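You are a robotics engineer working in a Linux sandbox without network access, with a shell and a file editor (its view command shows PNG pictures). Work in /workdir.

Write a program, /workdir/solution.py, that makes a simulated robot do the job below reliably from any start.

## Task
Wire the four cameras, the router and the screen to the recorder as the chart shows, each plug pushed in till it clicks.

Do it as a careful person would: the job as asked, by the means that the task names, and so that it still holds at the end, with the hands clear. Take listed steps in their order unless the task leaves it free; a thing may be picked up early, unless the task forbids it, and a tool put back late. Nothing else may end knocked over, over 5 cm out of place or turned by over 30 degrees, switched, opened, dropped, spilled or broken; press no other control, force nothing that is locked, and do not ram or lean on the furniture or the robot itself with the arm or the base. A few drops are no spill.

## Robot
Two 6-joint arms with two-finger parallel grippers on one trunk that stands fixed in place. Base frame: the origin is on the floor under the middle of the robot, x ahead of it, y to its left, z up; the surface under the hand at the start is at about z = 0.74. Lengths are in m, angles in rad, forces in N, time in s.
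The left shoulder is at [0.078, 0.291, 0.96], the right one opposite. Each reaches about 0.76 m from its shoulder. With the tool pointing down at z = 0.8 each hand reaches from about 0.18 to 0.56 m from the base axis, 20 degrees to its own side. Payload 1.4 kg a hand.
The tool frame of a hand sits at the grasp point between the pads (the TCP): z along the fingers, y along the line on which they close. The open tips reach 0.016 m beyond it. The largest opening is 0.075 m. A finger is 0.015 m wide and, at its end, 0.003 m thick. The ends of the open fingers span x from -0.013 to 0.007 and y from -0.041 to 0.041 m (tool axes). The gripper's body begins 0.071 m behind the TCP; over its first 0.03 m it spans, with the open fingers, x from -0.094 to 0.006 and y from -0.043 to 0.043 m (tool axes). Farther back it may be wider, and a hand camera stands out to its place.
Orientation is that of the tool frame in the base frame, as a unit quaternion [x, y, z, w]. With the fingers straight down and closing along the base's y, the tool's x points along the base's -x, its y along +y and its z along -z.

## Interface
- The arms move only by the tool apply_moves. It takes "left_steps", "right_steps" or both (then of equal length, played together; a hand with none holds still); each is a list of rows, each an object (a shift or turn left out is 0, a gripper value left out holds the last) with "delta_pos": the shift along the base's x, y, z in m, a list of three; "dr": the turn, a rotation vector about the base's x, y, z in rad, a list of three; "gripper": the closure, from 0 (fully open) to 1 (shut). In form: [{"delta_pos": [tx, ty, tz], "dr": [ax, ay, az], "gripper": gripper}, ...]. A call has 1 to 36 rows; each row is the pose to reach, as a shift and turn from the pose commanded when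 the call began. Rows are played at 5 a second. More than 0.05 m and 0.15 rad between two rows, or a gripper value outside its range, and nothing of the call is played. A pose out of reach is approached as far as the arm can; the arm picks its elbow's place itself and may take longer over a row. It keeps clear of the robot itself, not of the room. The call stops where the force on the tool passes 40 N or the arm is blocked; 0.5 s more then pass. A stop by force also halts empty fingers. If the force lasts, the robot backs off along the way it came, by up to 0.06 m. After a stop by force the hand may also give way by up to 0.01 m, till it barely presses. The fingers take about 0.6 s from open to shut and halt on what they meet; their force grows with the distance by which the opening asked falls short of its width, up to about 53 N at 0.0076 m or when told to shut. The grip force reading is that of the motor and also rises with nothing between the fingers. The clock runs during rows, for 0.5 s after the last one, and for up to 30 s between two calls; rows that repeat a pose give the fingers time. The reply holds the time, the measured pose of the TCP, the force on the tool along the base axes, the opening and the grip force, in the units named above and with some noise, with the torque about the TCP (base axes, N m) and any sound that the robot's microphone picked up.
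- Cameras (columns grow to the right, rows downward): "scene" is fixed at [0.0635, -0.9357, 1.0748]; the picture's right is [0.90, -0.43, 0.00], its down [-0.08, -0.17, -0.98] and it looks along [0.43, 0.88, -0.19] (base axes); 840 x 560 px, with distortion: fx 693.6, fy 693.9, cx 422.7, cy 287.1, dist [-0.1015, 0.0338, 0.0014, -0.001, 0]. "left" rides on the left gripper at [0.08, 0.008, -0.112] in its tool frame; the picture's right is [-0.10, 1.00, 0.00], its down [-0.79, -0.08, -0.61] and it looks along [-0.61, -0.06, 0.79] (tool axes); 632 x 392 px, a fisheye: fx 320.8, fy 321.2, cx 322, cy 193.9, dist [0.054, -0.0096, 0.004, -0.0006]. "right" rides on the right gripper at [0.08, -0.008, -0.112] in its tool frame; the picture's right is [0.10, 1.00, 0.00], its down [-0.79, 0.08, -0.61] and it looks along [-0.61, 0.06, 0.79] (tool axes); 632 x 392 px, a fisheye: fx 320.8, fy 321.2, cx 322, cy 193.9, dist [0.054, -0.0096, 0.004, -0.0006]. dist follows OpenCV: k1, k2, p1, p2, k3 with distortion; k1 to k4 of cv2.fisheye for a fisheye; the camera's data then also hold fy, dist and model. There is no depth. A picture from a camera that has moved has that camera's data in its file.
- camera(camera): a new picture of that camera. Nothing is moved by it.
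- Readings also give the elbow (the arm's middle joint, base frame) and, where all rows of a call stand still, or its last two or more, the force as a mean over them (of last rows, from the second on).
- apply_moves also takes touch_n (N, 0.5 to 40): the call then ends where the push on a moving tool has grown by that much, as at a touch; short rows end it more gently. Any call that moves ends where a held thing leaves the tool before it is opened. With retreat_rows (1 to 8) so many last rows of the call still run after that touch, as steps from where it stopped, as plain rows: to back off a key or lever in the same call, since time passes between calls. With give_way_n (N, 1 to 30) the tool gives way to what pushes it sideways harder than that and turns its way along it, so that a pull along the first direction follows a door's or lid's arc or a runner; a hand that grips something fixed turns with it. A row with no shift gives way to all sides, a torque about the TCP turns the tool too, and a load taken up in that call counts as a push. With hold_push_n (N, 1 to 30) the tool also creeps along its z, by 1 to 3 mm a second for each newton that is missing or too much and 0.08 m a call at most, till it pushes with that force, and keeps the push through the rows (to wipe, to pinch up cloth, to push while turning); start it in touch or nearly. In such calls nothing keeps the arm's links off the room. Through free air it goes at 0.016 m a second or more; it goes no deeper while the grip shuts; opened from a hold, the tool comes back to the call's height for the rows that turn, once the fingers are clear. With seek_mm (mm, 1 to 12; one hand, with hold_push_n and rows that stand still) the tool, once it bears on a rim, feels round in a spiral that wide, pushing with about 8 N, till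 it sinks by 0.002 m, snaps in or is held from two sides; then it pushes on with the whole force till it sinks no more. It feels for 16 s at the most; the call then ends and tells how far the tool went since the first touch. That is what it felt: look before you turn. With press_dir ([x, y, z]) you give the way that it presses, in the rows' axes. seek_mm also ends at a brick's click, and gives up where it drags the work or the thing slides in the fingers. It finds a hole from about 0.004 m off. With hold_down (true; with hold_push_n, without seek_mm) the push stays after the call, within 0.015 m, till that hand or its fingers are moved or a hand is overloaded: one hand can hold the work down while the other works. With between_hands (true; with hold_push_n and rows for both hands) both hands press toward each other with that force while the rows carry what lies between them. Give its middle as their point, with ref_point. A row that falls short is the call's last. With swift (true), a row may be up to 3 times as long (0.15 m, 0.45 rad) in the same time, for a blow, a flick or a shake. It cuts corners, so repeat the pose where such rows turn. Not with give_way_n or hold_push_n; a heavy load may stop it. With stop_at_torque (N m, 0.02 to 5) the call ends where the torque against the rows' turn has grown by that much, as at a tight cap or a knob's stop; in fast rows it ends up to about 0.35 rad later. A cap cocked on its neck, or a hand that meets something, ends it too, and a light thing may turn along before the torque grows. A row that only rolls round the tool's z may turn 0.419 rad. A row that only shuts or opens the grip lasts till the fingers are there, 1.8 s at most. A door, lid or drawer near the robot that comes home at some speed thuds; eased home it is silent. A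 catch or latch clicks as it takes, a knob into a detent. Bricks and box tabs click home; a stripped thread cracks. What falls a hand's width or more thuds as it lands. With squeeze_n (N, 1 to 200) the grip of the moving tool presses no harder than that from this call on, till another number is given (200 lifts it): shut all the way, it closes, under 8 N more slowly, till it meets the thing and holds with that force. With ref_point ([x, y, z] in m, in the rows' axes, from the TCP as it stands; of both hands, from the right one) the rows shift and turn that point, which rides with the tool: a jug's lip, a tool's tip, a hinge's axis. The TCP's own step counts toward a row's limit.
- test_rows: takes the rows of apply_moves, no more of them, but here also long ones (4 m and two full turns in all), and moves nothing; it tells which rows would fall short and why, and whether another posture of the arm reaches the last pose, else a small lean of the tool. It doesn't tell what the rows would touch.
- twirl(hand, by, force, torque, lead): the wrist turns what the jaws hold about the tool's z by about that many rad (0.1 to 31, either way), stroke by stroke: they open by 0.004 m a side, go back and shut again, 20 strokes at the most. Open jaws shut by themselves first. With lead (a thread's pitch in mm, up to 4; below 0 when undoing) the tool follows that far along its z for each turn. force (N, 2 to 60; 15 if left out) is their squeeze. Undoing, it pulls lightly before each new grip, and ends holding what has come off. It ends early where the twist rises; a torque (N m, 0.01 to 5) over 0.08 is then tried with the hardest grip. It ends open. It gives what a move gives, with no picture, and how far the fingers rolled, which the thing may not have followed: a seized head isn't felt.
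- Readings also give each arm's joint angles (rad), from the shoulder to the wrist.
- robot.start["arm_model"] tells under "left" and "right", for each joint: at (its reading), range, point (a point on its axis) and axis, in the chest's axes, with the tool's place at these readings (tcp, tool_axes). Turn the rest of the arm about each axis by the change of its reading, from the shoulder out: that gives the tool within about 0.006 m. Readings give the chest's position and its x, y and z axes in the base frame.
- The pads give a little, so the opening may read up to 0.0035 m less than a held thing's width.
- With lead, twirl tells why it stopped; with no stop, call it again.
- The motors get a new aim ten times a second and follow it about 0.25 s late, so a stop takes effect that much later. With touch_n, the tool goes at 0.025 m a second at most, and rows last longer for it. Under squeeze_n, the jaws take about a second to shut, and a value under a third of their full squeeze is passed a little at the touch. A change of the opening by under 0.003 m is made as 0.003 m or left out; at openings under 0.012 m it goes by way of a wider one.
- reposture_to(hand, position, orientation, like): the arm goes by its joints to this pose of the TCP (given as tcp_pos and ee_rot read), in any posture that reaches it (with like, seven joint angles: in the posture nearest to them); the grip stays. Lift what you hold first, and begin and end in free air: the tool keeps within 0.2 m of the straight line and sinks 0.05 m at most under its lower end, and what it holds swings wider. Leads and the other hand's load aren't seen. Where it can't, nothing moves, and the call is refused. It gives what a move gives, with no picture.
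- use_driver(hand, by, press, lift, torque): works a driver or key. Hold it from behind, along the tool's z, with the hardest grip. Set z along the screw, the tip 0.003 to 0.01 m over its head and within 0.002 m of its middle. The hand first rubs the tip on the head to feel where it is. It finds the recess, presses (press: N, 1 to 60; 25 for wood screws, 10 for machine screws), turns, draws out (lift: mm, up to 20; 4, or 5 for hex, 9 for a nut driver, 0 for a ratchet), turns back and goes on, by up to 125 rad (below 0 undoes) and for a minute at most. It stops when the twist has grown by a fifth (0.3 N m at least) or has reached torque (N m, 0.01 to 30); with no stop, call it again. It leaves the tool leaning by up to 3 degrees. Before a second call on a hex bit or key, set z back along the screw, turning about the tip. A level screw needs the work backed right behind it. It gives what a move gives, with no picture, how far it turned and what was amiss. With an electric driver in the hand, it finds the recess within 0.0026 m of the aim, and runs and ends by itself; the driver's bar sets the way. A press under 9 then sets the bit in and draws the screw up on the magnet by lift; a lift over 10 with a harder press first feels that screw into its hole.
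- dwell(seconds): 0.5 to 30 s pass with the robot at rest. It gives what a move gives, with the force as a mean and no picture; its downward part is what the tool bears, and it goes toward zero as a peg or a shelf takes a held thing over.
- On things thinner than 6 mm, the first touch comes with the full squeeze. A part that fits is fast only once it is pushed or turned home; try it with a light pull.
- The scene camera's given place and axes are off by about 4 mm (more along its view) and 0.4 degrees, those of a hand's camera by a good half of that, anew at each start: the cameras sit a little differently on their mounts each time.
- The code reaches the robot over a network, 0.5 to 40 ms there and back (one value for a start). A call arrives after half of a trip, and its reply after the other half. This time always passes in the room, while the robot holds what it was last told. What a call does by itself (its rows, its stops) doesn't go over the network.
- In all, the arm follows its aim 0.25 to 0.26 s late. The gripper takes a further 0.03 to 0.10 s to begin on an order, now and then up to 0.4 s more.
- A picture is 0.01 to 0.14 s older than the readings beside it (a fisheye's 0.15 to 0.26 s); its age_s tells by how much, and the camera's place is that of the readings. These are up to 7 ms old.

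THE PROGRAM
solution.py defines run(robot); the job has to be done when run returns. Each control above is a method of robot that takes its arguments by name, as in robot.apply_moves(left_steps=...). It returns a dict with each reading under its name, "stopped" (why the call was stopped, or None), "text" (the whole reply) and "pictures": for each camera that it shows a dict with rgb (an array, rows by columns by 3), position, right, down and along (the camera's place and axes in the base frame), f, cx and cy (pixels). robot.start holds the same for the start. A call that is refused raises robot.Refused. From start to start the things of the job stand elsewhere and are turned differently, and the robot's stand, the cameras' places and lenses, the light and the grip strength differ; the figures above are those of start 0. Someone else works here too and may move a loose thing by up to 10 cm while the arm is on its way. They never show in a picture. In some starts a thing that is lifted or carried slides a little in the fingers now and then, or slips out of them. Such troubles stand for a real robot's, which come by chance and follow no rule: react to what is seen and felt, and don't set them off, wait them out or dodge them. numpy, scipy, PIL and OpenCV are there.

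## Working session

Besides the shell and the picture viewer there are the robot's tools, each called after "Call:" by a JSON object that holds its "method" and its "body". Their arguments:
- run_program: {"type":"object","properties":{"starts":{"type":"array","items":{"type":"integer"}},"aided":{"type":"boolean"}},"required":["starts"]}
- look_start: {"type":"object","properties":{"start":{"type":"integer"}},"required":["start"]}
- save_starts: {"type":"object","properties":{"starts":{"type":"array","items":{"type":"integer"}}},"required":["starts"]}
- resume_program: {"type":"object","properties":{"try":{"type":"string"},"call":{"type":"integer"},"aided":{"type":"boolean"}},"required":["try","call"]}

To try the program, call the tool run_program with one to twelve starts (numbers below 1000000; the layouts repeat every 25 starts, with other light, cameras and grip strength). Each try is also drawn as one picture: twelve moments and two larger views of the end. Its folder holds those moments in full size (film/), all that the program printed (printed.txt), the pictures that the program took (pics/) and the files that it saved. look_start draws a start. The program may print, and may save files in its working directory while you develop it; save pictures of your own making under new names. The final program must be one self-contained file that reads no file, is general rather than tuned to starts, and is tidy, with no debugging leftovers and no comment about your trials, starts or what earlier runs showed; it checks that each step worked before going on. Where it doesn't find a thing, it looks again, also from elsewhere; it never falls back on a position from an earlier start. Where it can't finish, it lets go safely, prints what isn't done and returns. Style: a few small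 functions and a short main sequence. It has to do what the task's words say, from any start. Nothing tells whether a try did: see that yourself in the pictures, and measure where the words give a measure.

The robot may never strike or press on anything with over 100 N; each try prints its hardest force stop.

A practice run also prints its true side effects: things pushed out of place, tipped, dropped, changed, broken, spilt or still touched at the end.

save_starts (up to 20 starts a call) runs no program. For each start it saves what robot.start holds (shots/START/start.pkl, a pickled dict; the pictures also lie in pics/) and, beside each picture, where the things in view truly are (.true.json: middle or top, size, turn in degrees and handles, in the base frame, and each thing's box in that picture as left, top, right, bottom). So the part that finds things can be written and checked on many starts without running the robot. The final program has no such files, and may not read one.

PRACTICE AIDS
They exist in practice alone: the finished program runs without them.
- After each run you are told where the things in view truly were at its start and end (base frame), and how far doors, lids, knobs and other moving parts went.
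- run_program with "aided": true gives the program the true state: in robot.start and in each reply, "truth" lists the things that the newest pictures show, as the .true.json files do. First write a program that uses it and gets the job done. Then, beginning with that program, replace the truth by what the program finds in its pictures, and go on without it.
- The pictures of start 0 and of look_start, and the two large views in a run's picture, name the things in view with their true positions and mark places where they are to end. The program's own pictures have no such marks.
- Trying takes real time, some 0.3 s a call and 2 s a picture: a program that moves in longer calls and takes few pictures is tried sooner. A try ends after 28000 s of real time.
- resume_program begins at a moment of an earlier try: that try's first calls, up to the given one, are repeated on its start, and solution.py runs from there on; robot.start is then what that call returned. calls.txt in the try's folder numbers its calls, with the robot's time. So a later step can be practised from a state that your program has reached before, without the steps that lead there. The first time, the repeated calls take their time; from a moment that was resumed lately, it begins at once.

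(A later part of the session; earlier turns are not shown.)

```bash
cd /workdir && cat src/30_model.py src/50_arm.py
```

```text
# ---------------------------------------------------------------- where an arm truly is

JOINTS = [0, 1, 3, 4, 5, 6]  # the readings that belong to moving joints


class ArmModel:
    """Kinematics of one arm and a running estimate of how the true arm departs from its readings."""

    OFFSET, BENCH, MOUNT, SAG, PLAY = slice(0, 6), slice(6, 12), slice(12, 18), 18, slice(19, 25)
    PLAY_SPREAD = np.array([.003, .002, .003, .004, .004, .004])
    WAIST = Pose((.08, 0, .65))  # where the stand bends under a push
    STAND_EDGE = .151, .854      # x and z of the stand's upper front edge
    # Balls round the hand (middle in the tool frame, radius) that the robot keeps off itself.
    BALLS = np.array([(.086, 0, -.124, .026), (0, .035, 0, .026), (0, -.035, 0, .026),
                      (-.013, .04, -.056, .04), (-.013, -.04, -.056, .04), (-.07, 0, -.08, .055)])

    def __init__(self, start, side):
        model, picture = start["arm_model"][side], start["pictures"][side]
        chest = np.array(start["chest position"])
        self.rest = np.array(model["at"])[JOINTS]
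        self.limits = np.array(model["range"])[JOINTS].T
        self.points = np.array(model["point"])[JOINTS] + chest
        self.axes = unit(np.array(model["axis"])[JOINTS])
        self.rest_tool = Pose(chest + model["tcp"], turn(turn_vector(np.array(model["tool_axes"]).T)))
        camera = np.array([picture[axis] for axis in ("right", "down", "along")]).T
        self.q = np.array(start[side + "_joint angles"])[JOINTS]
        self.given_mount = self.read_tool(self.q).inverse() * Pose(picture["position"], turn(turn_vector(camera)))
        self.sway = Pose()
        self.state = np.zeros(25)
        self.state[self.OFFSET] = 0, .004, .012, 0, 0, 0
        self.state[self.BENCH] = .5, -.05, .74, 0, 0, 0
        self.state[self.SAG] = .04
        spread = np.r_[.008, .008, .012, .06, .03, .06, .1, .15, .006, .003, .003, .04,
                       [.0015] * 3, [.003] * 3, .02, self.PLAY_SPREAD]
        self.doubt = np.diag(spread ** 2)

    def links(self, q):
        """How each link has moved from rest at these joint angles."""
        moved, result = Pose(), []
        for point, axis, angle in zip(self.points, self.axes, q - self.rest):
            R = turn(axis * angle)
            moved = moved * Pose(point - R @ point, R)
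            result.append(moved)
        return result

    def read_tool(self, q):
        """The tool in the base frame, as the robot itself reckons it."""
        return self.links(q)[-1] * self.rest_tool

    def bench(self, state=None):
        return self.sway.nudged((self.state if state is None else state)[self.BENCH])

    def mount(self, state=None):
        return self.given_mount.nudged((self.state if state is None else state)[self.MOUNT])

    def true_angles(self, q, state):
        angles = q + state[self.OFFSET] + state[self.PLAY]
        angles[1] += state[self.SAG] * (.26 * np.sin(q[1]) + .25 * np.sin(q[1] + q[2]) - .35)
        return angles

    def tool(self, q, state=None):
        """The true tool in the bench frame."""
        state = self.state if state is None else state
        return self.bench(state).inverse() * self.read_tool(self.true_angles(q, state))

    def camera(self, state=None):
        return self.tool(self.q, state) * self.mount(state)

    def solve(self, tool, q=None):
        """Joint readings that put the true tool at this pose, or None."""
        goal = self.bench() * tool
        if q is None:
            out = goal.p - self.points[0]
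            bearing = np.arctan2(out[1], out[0])
            q = np.array([bearing, .7, 1.5, .5, 1.57, wrap(bearing - tool_yaw(goal))])
            q[[0, 5]] *= self.axes[0, 2]
        for _ in range(25):
            links = self.links(self.true_angles(q, self.state))
            now = links[-1] * self.rest_tool
            miss = np.r_[goal.p - now.p, cv2.Rodrigues(goal.R @ now.R.T)[0].ravel()]
            if abs(miss).max() < 3e-5:
                return q
            axes = np.array([link.R @ axis for link, axis in zip(links, self.axes)])
            arms = now.p - np.array([link(point) for link, point in zip(links, self.points)])
            J = np.vstack([np.cross(axes, arms).T, axes.T])
            step = np.linalg.solve(J.T @ J + 1e-6 * np.eye(6), J.T @ miss)
            q = q + step * min(1, .4 / abs(step).max())
        return None

    def body_gap(self, q):
        """How far the hand is from the stand and from its own upper arm."""
        links = self.links(q)
        balls = (links[-1] * self.rest_tool)(self.BALLS[:, :3])
        upper_arm = links[1](np.linspace(*self.points[1:3], 14))
        to_arm = np.linalg.norm(balls[:, None] - upper_arm, axis=2).min(axis=1) - .037
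        to_stand = np.linalg.norm(np.maximum(balls[:, ::2] - self.STAND_EDGE, 0), axis=1)
        return (np.minimum(to_arm, to_stand) - self.BALLS[:, 3]).min()

    def leeway(self, q):
        """How far (rad) these angles are from a joint limit, a straight elbow and the robot's body."""
        if q is None:
            return -1.
        return min((q - self.limits[0]).min(), (self.limits[1] - q).min(), q[2] - .45, 10 * self.body_gap(q))

    def moved_to(self, q, lean):
        """Take new readings and the stand's backward lean; what was known of a joint's play fades as it turns."""
        self.sway = self.WAIST * Pose(R=turn([0, lean, 0])) * self.WAIST.inverse()
        keep = np.ones(25)
        keep[self.PLAY] = .97 * np.exp(-abs(q - self.q) / .1)
        self.q, self.state = q, self.state * keep
        self.doubt = self.doubt * np.outer(keep, keep)
        self.doubt[self.PLAY, self.PLAY] += np.diag(self.PLAY_SPREAD ** 2 * (1 - keep[self.PLAY] ** 2))

    def learn(self, view, first=None):
        """Place the view by the marks in it and improve the estimate; first holds rough matches, if any."""
        expected = self.camera()
        _, H = slopes(lambda state: expected.step_to(self.camera(state)), self.state)
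        spread = H @ self.doubt @ H.T
        prior, step = np.linalg.inv(spread), np.zeros(6)
        stages = [(None, None, 2.)] * (first is not None) + [((10, 10), .5, .5), ((2, 2), .25, .15)]
        for reach, grain, noise in stages:
            places, pixels = match_marks(view, reach, grain) if reach else first
            if len(places) < 2:
                view.pose = expected
                return
            step, left = robust_fit(lambda s: (view.pixels(places, expected.nudged(s)) - pixels).ravel() / noise,
                                    step, prior, 6 if reach else 12)
            view.pose = expected.nudged(step)
        marks = places[np.linalg.norm(view.pixels(places) - pixels, axis=1) < .7]
        if len(marks) < 2 or (len(marks) < 6 and step @ prior @ step > 40):
            view.pose = expected
            return
        gain = self.doubt @ H.T @ prior
        self.doubt = self.doubt - gain @ (spread - left) @ gain.T
        for _ in range(3):
            self.state = self.state + gain @ (step - expected.step_to(self.camera()))
        view.mount, view.marks = self.mount(), marks

    def find_bench(self, view):
        """Search the whole view for the row of devices; tell whether it was found."""
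        saved = self.state.copy(), self.doubt.copy()
        trials = []
        for distance in np.arange(.40, .63, .03):
            self.state[self.BENCH.start] = distance
            view.pose = self.camera()
            trials.append((match_marks(view, (220, 50), 1), distance))
        first, self.state[self.BENCH.start] = max(trials, key=lambda trial: len(trial[0][0]))
        self.learn(view, first)
        if len(view.marks) < 8:
            self.state, self.doubt = saved
        return len(view.marks) >= 8


# ---------------------------------------------------------------- moving an arm

class Setback(Exception):
    """A step did not work; the plug has to be looked for anew."""


def fell_short(reply):
    return bool(reply.get("stopped")) or "out of reach" in reply.get("text", "")


class Arm:
    """One arm, moved by true poses in the bench frame."""

    STIFFNESS = np.array([80, 80, 80, 10, 10, 10])         # N m for each rad that a motor lags its aim
    GIVE = np.array([.11, .11, .11, .022, .04, .02])       # how far a link yields for each rad of that lag
    SWAY = .021                                            # the same of the stand, for the wrist's lag
    BACKLASH = np.array([.002, 0, 0, 0, .001, .001])
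    LAG = np.array([.0065, .017, .009, .002, .008, .008])  # how far friction holds a moving link back
    TRIM = np.array([.012, .015, .015, .03, .03, .03])     # the most that one move corrects the aim by
    MOST_LAG = .47                                         # beyond this the arm counts as blocked

    def __init__(self, robot, side):
        self.robot, self.side = robot, side
        self.sign = 1 if side == "left" else -1
        self.model = ArmModel(robot.start, side)
        self.aim = self.motors = self.model.q
        self.slack = np.zeros(6)
        self.clicks = 0
        self.read(robot.start)

    def read(self, reply):
        motors = np.array(reply[self.side + "_joint angles"])[JOINTS]
        position, J = slopes(lambda angles: self.model.read_tool(angles).p, motors)
        motors += J.T @ np.linalg.solve(J @ J.T + .02 * np.eye(3), reply[self.side + "_tcp_pos"] - position)
        if fell_short(reply):
            self.aim = motors
        self.slack = np.clip(self.slack + motors - self.motors, -self.BACKLASH, self.BACKLASH)
        lag = self.aim - motors
        self.model.moved_to(motors - self.slack - self.GIVE * lag, -self.SWAY * lag[3])
        self.motors, self.opening, self.squeeze = motors, reply[self.side + "_width"], reply[self.side + "_grasp_force"]
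        self.clicks += any(sound in str(reply.get("heard")) for sound in ("snap", "click"))

    @property
    def tool(self):
        return self.model.tool(self.model.q)

    def leeway(self, tool):
        return self.model.leeway(self.model.solve(tool))

    def angles(self, tool):
        """The joint angles for a pose near the present one."""
        q = self.model.solve(tool, self.model.q)
        if q is None:
            raise Setback("the arm does not reach")
        return q

    def aloft(self, tool):
        """The nearest pose above and before this one from which the hand can travel freely."""
        tool = Pose((min(tool.p[0], -.08), tool.p[1], max(tool.p[2], .085)), tool.R)
        tool = tool.shifted(x=-max(0, tool(hand_points(WIDE_OPEN))[:, 0].max() + .005))
        balls = self.model.BALLS
        before, above = ((self.model.bench() * tool)(balls[:, :3])[:, ::2] - self.model.STAND_EDGE).T
        reach = (balls[:, 3] + .015) ** 2 - np.maximum(before, 0) ** 2
        return tool.shifted(z=np.max(np.sqrt(abs(reach)) - above, where=reach > 0, initial=0))

    def picture(self):
        picture = self.robot.camera(camera=self.side)["pictures"][self.side]
        return View(picture, self.model.camera(), self.model.mount(), self.opening)

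    def look(self):
        view = self.picture()
        self.model.learn(view)
        return view

    def rows(self, a, b):
        """Poses from one set of joint angles to another, each no farther from the last than a row may be."""
        end = self.model.read_tool(b)
        step = self.model.read_tool(a).step_to(end)
        if np.linalg.norm(step[:3]) < .049 and np.linalg.norm(step[3:]) < .145:
            return [end]
        return self.rows(a, (a + b) / 2) + self.rows((a + b) / 2, b)

    def play(self, aims, opening=None):
        """Send the motors through these joint angles; tell whether nothing stopped them."""
        poses = [self.model.read_tool(self.aim)]
        for a, b in zip([self.aim] + aims, aims):
            poses += self.rows(a, b)
        grip = {} if opening is None else {"gripper": float(np.clip(1 - opening / WIDE_OPEN, 0, 1))}
        for first in range(0, len(poses) - 1, 36):
            start, *later = poses[first:first + 37]
            rows = [{"delta_pos": (pose.p - start.p).tolist(), "dr": turn_vector(pose.R @ start.R.T).tolist(), **grip}
                    for pose in later]
            reply = self.robot.apply_moves(**{self.side + "_steps": rows})
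            if fell_short(reply):
                break
        self.aim = aims[-1]
        self.read(reply)
        return not fell_short(reply)

    def set_fingers(self, opening):
        self.play([self.aim] * 3, opening)

    def aims_for(self, angles):
        """Aims that lead the joints through these angles by as much as friction holds them back."""
        side, aims = np.clip((self.aim - self.model.q) / self.LAG, -1, 1), []
        for a, b in zip([self.model.q] + angles, angles):
            side = np.clip(side + (b - a) / .0015, -1, 1)
            aims.append(b + side * self.LAG)
        return aims

    def follow(self, angles, opening=None, free=True):
        """Go through these joint angles; what is left over after a move in free air corrects the next."""
        arrived = self.play(self.aims_for(angles + angles[-1:]), opening)
        if arrived and free:
            self.aim = self.aim + .8 * np.clip(self.model.q - angles[-1], -self.TRIM, self.TRIM)
        return arrived

    def glide(self, angles, opening=None, free=True):
        """Go from the first of these joint angles through the others, easing into the last."""
        end, before = angles[-1], angles[-2:][0]
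        return self.follow(angles[1:-1] + [end + share * (before - end) for share in (.4, .1, 0)], opening, free)

    def trace(self, q, path, stride=.035):
        """Joint angles from q along straight lines through these poses, and whether they get to the last."""
        angles, last = [q], self.model.tool(q)
        for goal in path:
            step = last.step_to(goal)
            count = int(max(np.linalg.norm(step[:3]) / stride, np.linalg.norm(step[3:]) / .11) + .95)
            for share in np.linspace(0, 1, max(count, goal is path[-1]) + 1)[1:]:
                q = self.model.solve(last.nudged(step * share), angles[-1])
                if self.model.leeway(q) > .02:
                    angles.append(q)
            last = goal
        return angles, q is angles[-1]

    def move(self, *path, stride=.035, free=True):
        """Go through these poses in straight lines, as far as the arm can; tell whether it got there."""
        angles, reached = self.trace(self.model.q, path, stride)
        return self.glide(angles, free=free) and reached

    def route(self, path):
        """Joint angles that lead over everything on the table to the path's first pose and along it, or None."""
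        model, start, end = self.model, self.aloft(self.tool), self.aloft(path[0])
        up, over = (Pose((*low.p[:2], high.p[2]), low.R) for low, high in ((self.tool, start), (path[0], end)))
        there = model.solve(end)
        if model.leeway(there) < .03:
            return None
        (leaving, _), (arriving, reached) = self.trace(model.q, (up, start)), self.trace(there, (over, *path))
        count = int(max(abs(there - leaving[-1]).max() / .12, np.linalg.norm(end.p - start.p) / .035))
        crossing = [model.solve(self.aloft(model.tool(q)), q) for q in np.linspace(leaving[-1], there, count + 2)[1:-1]]
        angles = leaving + [q for q in crossing if model.leeway(q) > .02] + arriving
        return [a for a, b in zip(angles, angles[1:]) if abs(a - b).max() > .001] + angles[-1:] if reached else None

    def creep(self, goal, run_up):
        """Come to a pose finely: every joint ends on a slow, steady turn."""
        q = self.angles(goal)
        run = q - self.angles(goal.shifted(*run_up))
        run = np.copysign(np.maximum(abs(run), .016), run)
        self.follow([q - share * run for share in np.r_[1, np.linspace(1, 0, 8)]])

    def strain(self, point):
        """How far the aims have to lead for this point of the tool to push along x with one newton."""
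        lag = slopes(lambda q: self.model.tool(q)(point), self.model.q)[1][0] / self.STIFFNESS
        return lag * (1 + self.GIVE) - self.SWAY * lag[3] * np.eye(6)[1]

    def push(self, poses, point, first, last):
        """Go through these poses, pushing along x at this point with a force that runs from first to last."""
        strain = self.strain(point)
        forces = np.minimum(np.linspace(first, last, len(poses) + 1)[1:], self.MOST_LAG / abs(strain).max())
        aims = self.aims_for([self.angles(pose) for pose in poses])
        return self.play([aim + force * strain for aim, force in zip(aims, forces)])


# ---------------------------------------------------------------- keeping clear

# Boxes (lowest and highest corner) round the devices, the cameras' heads, the screen, the aerials and the chart.
FIXTURES = [((0, -.43, 0), (.3, .41, .075)), ((.013, .26, 0), (.3, .395, .165)), ((.013, -.415, 0), (.3, -.28, .165)),
            ((.043, -.275, 0), (.3, -.14, .182)), ((.057, .165, 0), (.3, .24, .133)), ((.128, -.43, 0), (.3, .41, .45))]


@lru_cache(None)
def hand_points(opening):
    """Points all over the fingers, the gripper's body and its camera, in the tool frame."""
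    points = list(product(np.linspace(-.094, .006, 7), np.linspace(-.043, .043, 7), (-.071, -.101)))
    points += product((-.075, -.045, -.015), (-.03, 0, .03), (-.13, -.16, -.2))
    points += product((.068, .085, .1), (-.022, 0, .022), (-.102, -.118, -.134))
    for z in np.linspace(.016, -.064, 11):
        front = np.interp(-z, (-.016, 0, .035, .057), (-.004, -.013, -.048, -.094))
        thickness = np.interp(-z, (-.016, .056), (.003, .026))
        for share, side, outer in product(np.linspace(0, 1, 6), (-1, 1), (0, 1)):
            y = side * (opening / 2 + outer * thickness * (1 - .6 * share))
            points.append((.006 + share * (front - .006), y, z))
    return np.array(points)


class Cell:
    """Both arms, the sockets that they have filled or begun to fill, and where the loose plugs were last seen."""

    def __init__(self, robot):
        self.arms = [Arm(robot, side) for side in ("left", "right")]
        self.busy = None
        self.filled, self.begun = set(), set()
        self.setbacks = Counter()
        self.last_seen = {}
        self.views = []

    def clearance(self, tool, opening):
        """The least distance from the hand to the devices and to the plugs in them."""
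        plugs = [((-.042, SOCKET_Y[name] - .01, .038), (0, SOCKET_Y[name] + .01, .052)) for name in self.filled]
        boxes = np.array(FIXTURES + plugs)
        points = tool(hand_points(round(opening, 3)))[:, None]
        return np.maximum(boxes[:, 0] - points, points - boxes[:, 1]).max(axis=2).min()

    def travel(self, arm, *path, opening=None):
        """Bring a hand to the path's first pose and along it; tell whether it got there."""
        angles = arm.route(path)
        if angles and self.busy is not arm:
            self.park()
            self.busy = arm
        return bool(angles) and arm.glide(angles, opening)

    def look_from(self, arm, pose, opening=WIDE_OPEN):
        """Add the view from this pose to the present views; tell whether the hand got there."""
        arrived = self.travel(arm, arm.aloft(pose), opening=opening)
        if arrived:
            self.views.append(arm.look())
        return arrived

    def park(self):
        """Take the arm that has been working out of the other's way."""
        if self.busy:
            any(self.travel(self.busy, parked(self.busy)) for _ in range(3))
        self.busy = None


def parked(arm):
    """A pose where a hand is clear of everything."""
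    return arm.model.bench().inverse() * tool_pose((.3, arm.sign * .42, .97), arm.sign * .3, .2)


def find_devices(cell, arm):
    """Let an arm find the row of devices and learn its own errors; tell whether it did."""
    for x, y, tilt in ((.31, .16, .7), (.28, .1, .8), (.33, .22, .6), (.26, .2, .9)):
        arm.move(arm.model.bench().inverse() * tool_pose((x, arm.sign * y - .05, .93), 0, tilt))
        if arm.model.find_bench(arm.picture()):
            cell.busy = arm
            for x, y, yaw, tilt in ((-.14, .1, -.8, .6), (-.2, .05, 0, .3), (-.14, .22, .5, .6)):
                cell.look_from(arm, tool_pose((x, arm.sign * y, .13), arm.sign * yaw, tilt))
            cell.park()
            return True
    return False
```

```bash
cd /workdir && cat src/60_pick.py
```

```text
# ---------------------------------------------------------------- finding and taking a plug

def survey(cell, colour, socket):
    """Look over the table, from one place after another, till the loose plugs of the lead are seen."""
    wanted = len(set(CHART[colour]) - cell.filled)
    likely = cell.last_seen.get(colour, np.array([-.15, np.copysign(.1, SOCKET_Y[socket])]))
    spots = sorted(product((-.17, -.23, -.29), (-.3, -.18, -.06, .06, .18, .3)),
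                   key=lambda spot: np.linalg.norm((spot - likely + (.06, 0)) * (2, 1)))
    sightings, cell.views, skip = [], [], cell.setbacks[socket] % 4
    for x, y in spots[skip:] + spots[:skip]:
        arm = cell.arms[bool(y + SOCKET_Y[socket] / 3 + .1 * (cell.busy.sign if cell.busy else 0) < 0)]
        if cell.look_from(arm, tool_pose((x, y, .14), 0, .3)):
            sightings = distinct(sightings + spot_plugs(cell.views[-1], colour))
        if sum(s.quality > .7 for s in sightings) >= wanted or (sightings and len(cell.views) > 3):
            break
    if not sightings:
        raise Setback("no loose plug is in sight")
    return sightings[:wanted]


def plug_for(socket, colour, sightings):
    """Of a lead's loose plugs, the one that reaches this socket without looping the lead."""
    forward = sum(s.pose.R[:, 0] for s in sightings)
    from_right = sorted(sightings, key=lambda s: np.cross(forward, s.pose.p)[2])
    return from_right[-1] if socket == max(CHART[colour], key=SOCKET_Y.get) else from_right[0]


def clutter(views, points):
    """For points on the table, how surely a lead lies there; a half where no view tells."""
    result = np.full(np.shape(points)[:-1], .5)
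    for view in views:
        pixels = view.pixels(points)
        leads = np.max([sample(likeness(view, colour), pixels) for colour in CHART], axis=0)
        result = np.where(sample(view.clear, pixels) > .5, leads, result)
    return result


def at_socket(socket, colour, depth):
    """The pose of a plug whose nose is this deep in the socket."""
    shape = shape_of(colour)
    return Pose((depth - shape.nose - shape.half[0], SOCKET_Y[socket], SOCKET_Z))


PAD = np.array([0, 0, .012])  # the spot between the fingertips that holds a plug's middle
BEST_TILT = .76


def grip_on(yaw=0., tilt=BEST_TILT):
    """The tool in the frame of the place that it grips."""
    return tool_pose((0, 0, 0), yaw, tilt) * Pose(-PAD)


def can_plug_in(cell, arm, grip, colour, socket, margin):
    """Whether this arm, with its tool placed so on the plug, can bring the plug home."""
    along, _, above = grip(PAD)
    if not (abs(along) < .0075 and above < .0045 and grip.R[0, 2] > .3 and grip.R[1, 1] > 0):
        return False
    home, before = (at_socket(socket, colour, depth) * grip for depth in (shape_of(colour).nose, -.05))
    return cell.clearance(home, .026) > margin and min(arm.leeway(home), arm.leeway(arm.aloft(before))) > .1


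def arm_for(cell, colour, socket):
    """The arm that reaches this socket; of two, the one that is at work."""
    return max(cell.arms, key=lambda arm: (can_plug_in(cell, arm, grip_on(), colour, socket, 0), arm is cell.busy))


@dataclass
class Grasp:
    arm: Arm
    grip: Pose
    opening: float
    lean: float = 0.      # roll and yaw of the hand against the lying plug, to keep off the devices;
    twist: float = 0.     # the plug comes round to the fingers as they shut
    place: Pose = Pose()  # where they shut, in the plug's frame
    direct: bool = False  # whether the plug can go from this grasp into its socket

    def tool(self, plug, above=0.):
        """The tool at the lying plug, or this far back along its way in."""
        leaning = plug * self.place * level((0, 0, 0), self.twist) * Pose(R=turn([self.lean, 0, 0]))
        tool, up = leaning * self.grip, leaning.R[:, 2]
        sunk = max(0, -tool(hand_points(round(self.opening, 3)))[:, 2].min())
        return tool.shifted(*(above + sunk / up[2]) * up)


def finger_clutter(sighting, place, width, opening):
    """How much lies where the fingertips would come down and close."""
    across = np.arange(width / 2 + .004, opening / 2 + .006, .0015)
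    spots = [(x, side * y, -.003 - place.p[2]) for x in np.linspace(-.008, .008, 9) for y in across for side in (-1, 1)]
    return clutter([sighting.view], (sighting.lying * place)(spots)).sum() / 100


def places_to_grip(sighting, colour, setbacks):
    """Cost, place and opening for grips on the plug's body, and on its cord to pull it into the open."""
    body, shunned = 2 * shape_of(colour).half[1], 10 * (setbacks % 3 == 2)
    places = [((along / .008) ** 2 + 40 * (.018 - gap) + shunned, Pose((along, 0, 0)), body, body + gap)
              for along in (0, -.004, .004, -.009, .009) for gap in (.018, .012, .008)]
    places += [(2 + 15 * np.linalg.norm(place.p), place, .007, .022) for place in cord_places(sighting, colour)]
    return [(cost + 8 * finger_clutter(sighting, place, width, opening), place, opening)
            for cost, place, width, opening in places]


def grasps(cell, sighting, colour, socket):
    """Ways to take the plug, with their costs; after setbacks chance has a say, so that others get their turn."""
    setbacks = cell.setbacks[socket]
    chance, spread = np.random.default_rng(setbacks), min(.3 * setbacks, 1.5)
    stances = [(4 * abs(lean) + 2 * abs(twist) + chance.uniform(0, spread), lean, twist)
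               for lean, twist in product((0, -.15, .15, -.35, .35), (0, -.15, .15, -.3, .3))]
    for cost, place, opening in places_to_grip(sighting, colour, setbacks):
        cost += chance.uniform(0, spread)
        for arm, yaw, tilt in product(cell.arms, (0, np.pi), (BEST_TILT, .62, .5, .4, .2, 0, -.3)):
            grip = grip_on(yaw, tilt)
            direct = can_plug_in(cell, arm, place * grip, colour, socket, .004)
            effort = 2 * (BEST_TILT - tilt) if direct else 5 + 2 * abs(tilt - .25) + yaw / 4
            for awkward, lean, twist in stances[::1 if place.p[0] > -.02 else 5]:
                yield (cost + effort + awkward + .3 * (arm is not cell.busy),
                       Grasp(arm, grip, opening + .01 * abs(twist), lean, twist, place, direct))


def best_grasp(cell, sighting, colour, socket):
    """The plainest way to take the plug for which there is room and reach."""
    plug, best, least, hopeless = sighting.lying, None, np.inf, set()
    for cost, grasp in sorted(grasps(cell, sighting, colour, socket), key=lambda pair: pair[0]):
        arm, kind = grasp.arm, (grasp.arm, grasp.grip.R.tobytes(), grasp.lean, grasp.twist, round(grasp.place.p[0] / .02))
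        if cost > least or kind in hopeless:
            continue
        room = min(cell.clearance(grasp.tool(plug, above), grasp.opening) for above in (0, .03, .06))
        leeway = min(arm.leeway(grasp.tool(plug)), arm.leeway(arm.aloft(grasp.tool(plug)))) if room > .003 else 1
        cost += 8 * max(0, .2 - leeway) + 100 * max(0, .007 - room)
        if room < -.008 or leeway < .06:
            hopeless.add(kind)
        elif room > .003 and cost < least:
            best, least = grasp, cost
    if best is None:
        raise Setback("no hand can get at the plug")
    return best


def look_closely(cell, grasp, sighting, colour):
    """See the plug again from right above it."""
    plug = sighting.lying
    above = tool_pose((*plug.p[:2], .09), tool_yaw(grasp.tool(plug)), .25)
    if not any(cell.look_from(grasp.arm, pose, .06) for pose in (above, grasp.tool(plug))):
        raise Setback("the way to the plug is barred")
    again = [s for s in spot_plugs(cell.views[-1], colour, plug.p) if np.linalg.norm(s.pose.p - plug.p) < .018]
    return (again + [sighting])[0]


def set_down(grasp, plug):
    """Lower the hand round the plug till the fingertips just touch the table."""
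    arm, plug = grasp.arm, plug.shifted(z=-.003)
    goal = grasp.tool(plug, -.001)
    arm.move(grasp.tool(plug, .012), goal, stride=.005, free=False)
    miss = goal.p - arm.tool.p
    if np.linalg.norm(miss) > .002:
        arm.move(goal.shifted(*np.clip(miss, -.003, .003)), free=False)


def take(cell, sighting, colour, socket):
    """Grip the plug and lift it."""
    sighting = look_closely(cell, best_grasp(cell, sighting, colour, socket), sighting, colour)
    grasp = best_grasp(cell, sighting, colour, socket)
    arm, plug = grasp.arm, sighting.lying
    if not cell.travel(arm, grasp.tool(plug, .06), grasp.tool(plug, .025), opening=grasp.opening):
        raise Setback("the way to the plug is barred")
    view = arm.look()
    spine = view.pixels((plug * grasp.place)([(x, 0, 0) for x in np.linspace(-.012, .012, 9)]))
    if grasp.place.p[0] > -.02 and sample(likeness(view, colour), spine).mean() < .2:
        raise Setback("the plug is not where it was seen")
    refined, found = fit_plug([sighting.view, view], colour, plug, (.004, .004, .002, .04, .04, .1), (5, 3, 2))
    plug = level(refined.p, refined.heading) if found > .45 else plug
    set_down(grasp, plug)
    between = Pose(arm.tool.inverse()(plug(grasp.place.p)) * (1, 0, 1), grasp.grip.R.T)
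    arm.set_fingers(0)
    if not .001 < arm.opening < 2 * shape_of(colour).half[1] + .003:
        raise Setback("the fingers did not close on the plug alone")
    arm.move(grasp.tool(plug, .04), stride=.015)
    return Held(arm, colour, between * grasp.place.inverse(), plug, grasp.direct)


class Held:
    """A plug between the fingers, and where it sits there."""

    def __init__(self, arm, colour, in_tool, taken_from, direct):
        self.arm, self.colour, self.shape = arm, colour, shape_of(colour)
        self.taken_from, self.direct = taken_from, direct
        self.in_camera = self.as_gripped = arm.model.mount().inverse() * in_tool
        self.views = []

    @property
    def grip(self):
        return (self.arm.model.mount() * self.in_camera).inverse()

    @property
    def nose(self):
        """The tip of the nose in the tool frame."""
        return self.grip.inverse()((self.shape.half[0] + self.shape.nose, 0, 0))

    def gripped(self):
        return self.arm.squeeze > 15 and .0095 < self.arm.opening < 2 * self.shape.half[1] + .003

    def check(self):
        if not self.gripped():
            raise Setback("the plug slipped out of the fingers")

    def on_edge(self):
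        return self.gripped() and self.arm.opening < 2 * self.shape.half[2] + .0005

    def measure(self):
        """See where the plug sits in the fingers; tell whether it sits well and was seen well."""
        plug, plainness = see_held(self.views, self.colour, self.as_gripped)
        if plainness > .35:
            self.in_camera = plug
        return plainness > .35 and -.25 < self.as_gripped.step_to(plug)[4] < .14

    def move_on(self, length):
        """Take the plug to sit this much farther forward, on the same line of sight."""
        sight_line = unit(self.in_camera.p)
        shift = sight_line * length / (sight_line @ self.in_camera.R[:, 0])
        self.as_gripped = self.as_gripped.shifted(*shift)
        self.in_camera = refine_held(self.views, self.colour, self.in_camera.shifted(*shift))

    def slip(self, view):
        """How far the plug's rear has moved in the fingers since it was measured."""
        moves, _, scores = rear_fits([view], self.colour, self.in_camera, .009)
        return moves[(scores - .06 * (np.linalg.norm(moves, axis=1) > .002)).argmax()]


def places_to_lay(cell, held, taker):
    """Poses for a plug, best first: on bare table, near where it lay, and handy for the arm that takes it next."""
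    was, bench = held.taken_from, taker.model.bench()
    shoulder = complex(*bench.inverse()(taker.model.points[0])[:2])
    x, y, yaw = np.array(list(product(np.arange(-.25, -.075, .012), np.arange(-.25, .251, .0125), np.arange(-3, 3.1, .3)))).T
    place = x + 1j * y
    footprint = np.array([a + 1j * b for a in np.arange(-.024, .025, .006) for b in np.arange(-.024, .025, .004)])
    spots = flat(place[:, None] + np.outer(np.exp(1j * yaw), footprint), .003)
    along, across, _ = np.moveaxis(was.inverse()(spots), 2, 0)
    vacated = (abs(along + .03) < .06) & (abs(across) < .015)
    cost = 10 * (clutter(cell.views, spots) * ~vacated).mean(axis=1)
    cost += 10 * abs(place - complex(*was.p[:2]) - (.02 + .04j * taker.sign) * (not held.direct))
    cost += .6 * abs(wrap(yaw - was.heading)) + 3 * np.maximum(0, abs(wrap(yaw - np.angle(place - shoulder))) - .5)
    cost += 40 * np.maximum(0, abs(y - shoulder.imag) - .31) + 40 * np.maximum(0, .35 - bench.p[0] - x)
    return (level((x[k], y[k], LYING_Z + .001), yaw[k]) for k in np.argsort(cost))


def let_go(arm):
    arm.set_fingers(arm.opening + .012)
    arm.move(arm.tool.shifted(z=.035), stride=.012)


def lay_down(cell, held, socket):
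    """Lay the plug down where it can be taken better; one that was gripped on edge is rolled flat."""
    arm, barred = held.arm, Counter()
    places = places_to_lay(cell, held, arm_for(cell, held.colour, socket))
    for plug, roll in product(places, (.9, -.9) if held.on_edge() else (0,)):
        barred[plug.heading, roll] += 1
        if barred[plug.heading, roll] > 30:
            continue
        tool = Grasp(arm, held.grip, arm.opening + .012, roll).tool(plug)
        behind = tool.shifted(*plug.R @ (-.04, 0, .025))
        if min(cell.clearance(pose, .03) for pose in (behind, tool)) > .01 and arm.leeway(tool) > .1 \
                and arm.route((behind, tool)):
            if not (cell.travel(arm, behind, tool.shifted(z=.015)) and arm.move(tool, stride=.006, free=False)):
                break
            cell.last_seen[held.colour] = plug.p[:2]
            return let_go(arm)
    raise Setback("the plug could not be laid where it should")
```

```bash
cd /workdir && cat src/70_insert.py src/80_main.py
```

```text
# ---------------------------------------------------------------- plugging in

def nose_error(held, socket):
    """Where the nose is, from the middle of the socket's mouth."""
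    return held.arm.tool(held.nose) - (0, SOCKET_Y[socket], SOCKET_Z)


def inspect(cell, held):
    """See the plug against two patches of the table; tell whether it sits well in the fingers."""
    arm, held.views = held.arm, []
    (x, y, _), yaw = arm.tool.p, tool_yaw(arm.tool)
    for z, tilt, swing in ((.085, .3, 0), (.1, .4, .25)):
        heading = yaw - np.copysign(swing, yaw)
        pose = tool_pose((min(x, -.05 - .12 * np.cos(heading)), y, z), heading, tilt)
        if not cell.travel(arm, arm.aloft(pose)):
            cell.travel(arm, arm.aloft(Pose(pose.p, arm.tool.R)))
        held.check()
        held.views.append(arm.look())
    return not held.on_edge() and held.measure()


def feed(held, socket, offset, depth, force):
    """Bring the nose straight forward to this depth, or lightly against what it meets on the way."""
    arm, error = held.arm, nose_error(held, socket)
    goals = [arm.tool.shifted(*(x, *offset) - error) for x in np.linspace(error[0], depth, 10)[1:]]
    aims = [arm.aim + arm.angles(goal) - arm.model.q for goal in goals]
    arm.play(aims + [aims[-1] + share * force * arm.strain(held.nose) for share in (.5, 1, 1)])
    held.check()


def feel_front(held, socket, aside):
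    """Touch the device beside the socket, to learn how far the nose stands out; tell whether it was felt."""
    feed(held, socket, (aside, 0), .008, 2)
    held.arm.look()
    depth = nose_error(held, socket)[0]
    held.move_on(-depth)
    return abs(depth) < .01


def line_up(held, socket, offset):
    """Bring the nose to just before the socket's mouth; tell whether the plug still sits as it did."""
    arm = held.arm
    for _ in range(4):
        arm.creep(at_socket(socket, held.colour, -.004).shifted(0, *offset) * held.grip, (-.016, 0, 0))
        held.check()
        if np.linalg.norm(held.slip(arm.look())) > .0013:
            return False
        if all(abs(nose_error(held, socket)[1:] - offset) < (.0006, .001)):
            break
    return True


def enter(held, socket, offset):
    """Feed the nose in; if too high, it slides down the front into the socket.  Tell whether it may be in."""
    feed(held, socket, offset, .01, 2)
    depth, _, height = nose_error(held, socket)
    return depth > .001 and -.004 < height < .006


def square_up(held, socket):
    """With the nose in the socket, take the plug to lie on the line from its rear face to the socket's middle."""
    held.check()
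    held.in_camera = held.in_camera.shifted(*held.slip(held.arm.look()))
    pitch = nose_error(held, socket)[2] / (2 * held.shape.half[0] + held.shape.nose)
    held.in_camera = tipped(held.in_camera, held.shape, .7 * pitch)
    return abs(pitch) < .15


def rocked(held, plug, angle):
    """Poses of the tool that rock the plug once about its nose, up and down and a little from side to side."""
    nose = Pose((held.shape.half[0] + held.shape.nose, 0, 0))
    phases = np.linspace(0, 2 * np.pi, 11 if angle else 5)[1:]
    turns = [Pose(R=turn([0, angle * np.sin(phase), angle / 2 * np.sin(2 * phase)])) for phase in phases]
    return [plug * nose * rock * nose.inverse() * held.grip for rock in turns]


def press_home(held, socket):
    """Push ever harder till the plug clicks; tell whether it did."""
    arm, clicks, force = held.arm, held.arm.clicks, 2
    for harder, rock in ((6, 0), (10, 0), (13, 0), (16, 0), (16, .03), (19, .03), (22, .04), (24, .02)):
        if arm.clicks > clicks or not square_up(held, socket):
            break
        plug = at_socket(socket, held.colour, nose_error(held, socket)[0] + .002)
        force = harder * arm.push(rocked(held, plug, rock), held.nose, force, harder)
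        if not force or (force >= 10 and nose_error(held, socket)[0] < .001):
            break
    arm.push([arm.tool] * 5, held.nose, force, 0)
    return arm.clicks > clicks and nose_error(held, socket)[0] > .005


def draw_out(held, socket):
    """Draw the nose straight back from the socket, pulling harder while it sticks."""
    arm, force = held.arm, 0
    for harder in (0, -4, -8, -12, -16):
        poses = [at_socket(socket, held.colour, depth) * held.grip
                 for depth in np.linspace(nose_error(held, socket)[0] if harder == 0 else -.014, -.014, 6)]
        arm.push(poses, held.nose, force, harder)
        force = harder
        if nose_error(held, socket)[0] < -.003:
            break
    arm.push([arm.tool] * 3, held.nose, 0, 0)
    held.check()
    if nose_error(held, socket)[0] > -.003:
        raise Setback("the plug sticks in the socket")


def leave_home(cell, arm, socket):
    """Let go of a plug that has clicked, and see that it stays."""
    let_go(arm)
    cell.begun.discard(socket)
    if arm.look().shows_empty(socket):
        raise Setback("the plug came out again")
    cell.filled.add(socket)


def plug_in(cell, held, socket):
    """Carry the plug to its socket, push it home and let go; tell whether it clicked."""
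    arm, aside = held.arm, -np.copysign(.009, SOCKET_Y[socket])
    for offset in ((0, .001), (0, .0025), (0, -.0005)):
        if not (inspect(cell, held) and can_plug_in(cell, arm, held.grip, held.colour, socket, -.001)):
            return False
        way = [at_socket(socket, held.colour, depth).shifted(y=aside) * held.grip for depth in (-.028, -.012)]
        if not cell.travel(arm, *way):
            continue
        arm.look()
        if feel_front(held, socket, aside) and line_up(held, socket, offset):
            cell.begun.add(socket)
            if enter(held, socket, offset) and press_home(held, socket):
                leave_home(cell, arm, socket)
                return True
        draw_out(held, socket)
        cell.begun.discard(socket)
    return False


def finish_begun(cell, colour, socket):
    """Grip a plug that may have been left standing in its socket, and push it home or else start afresh."""
    grasp = Grasp(arm_for(cell, colour, socket), grip_on(), .034)
    arm, plug = grasp.arm, at_socket(socket, colour, .007)
    if not cell.travel(arm, grasp.tool(plug, .025), opening=grasp.opening):
        raise Setback("the way to the socket is barred")
    arm.look()
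    arm.creep(grasp.tool(plug, -.001), (0, 0, .01))
    arm.set_fingers(0)
    held = Held(arm, colour, grasp.grip.inverse(), plug.shifted(x=-.12), True)
    if not held.gripped():
        cell.begun.discard(socket)
        raise Setback("the plug has fallen from the socket")
    if press_home(held, socket):
        return leave_home(cell, arm, socket)
    draw_out(held, socket)
    cell.begun.discard(socket)
    if not plug_in(cell, held, socket):
        lay_down(cell, held, socket)


# ---------------------------------------------------------------- the job

def release(cell):
    """After a setback, lower and let go whatever is between the fingers."""
    arm = cell.busy
    if arm and arm.squeeze > 15:
        low = Pose((*arm.tool.p[:2], .04), arm.tool.R)
        if arm.opening > .001 and arm.tool.p[2] > .07 and cell.clearance(low, .03) > .005:
            arm.move(low, stride=.015)
        let_go(arm)


def connect(cell, colour, socket):
    """Plug a loose end of the lead into this socket, laying it down and taking it anew where need be."""
    laid = False
    for _ in range(7):
        try:
            if socket in cell.begun:
                finish_begun(cell, colour, socket)
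            if socket in cell.filled:
                return
            sightings = survey(cell, colour, socket)
            if laid:
                sightings = [min(sightings, key=lambda s: np.linalg.norm(s.pose.p[:2] - cell.last_seen[colour]))]
            sighting = plug_for(socket, colour, sightings)
            cell.last_seen[colour] = sighting.pose.p[:2]
            held = take(cell, sighting, colour, socket)
            if held.direct and held.gripped() and plug_in(cell, held, socket):
                return
            lay_down(cell, held, socket)
            laid = True
        except Setback as setback:
            print(f"{colour} lead to {socket}: {setback}")
            cell.setbacks[socket] += 1
            release(cell)


def leads_in_order(cell):
    """The leads nearest to the devices come first, before others hang over them."""
    nearest = {}
    for colour in CHART:
        plugs = [s.pose.p[:2] for s in distinct([s for view in cell.views for s in spot_plugs(view, colour)])[:2]]
        nearest[colour] = max((x for x, _ in plugs), default=-.15)
        if plugs:
            cell.last_seen[colour] = plugs[0]
    return sorted(CHART, key=nearest.get, reverse=True)


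def empty_sockets(cell):
    """Look along the row of devices for sockets that hold no plug."""
    cell.views = []
    for y in (.3, .18, .06, -.06, -.18, -.3):
        cell.look_from(cell.arms[y < 0], tool_pose((-.13, y, .13), 0, .5))
    return {socket for socket in SOCKET_Y if sum(view.shows_empty(socket) for view in cell.views) > 1}


def run(robot):
    cell = Cell(robot)
    for arm in cell.arms:
        arm.move(parked(arm))
    if all(find_devices(cell, arm) for arm in cell.arms):
        leads = leads_in_order(cell)
        for _ in range(3):
            for colour in leads:
                for socket in CHART[colour]:
                    connect(cell, colour, socket)
            cell.filled -= empty_sockets(cell)
            if len(cell.filled) == len(SOCKET_Y):
                break
        cell.park()
    for socket in sorted(set(SOCKET_Y) - cell.filled):
        print(f"not done: no plug is home in {socket}")
```

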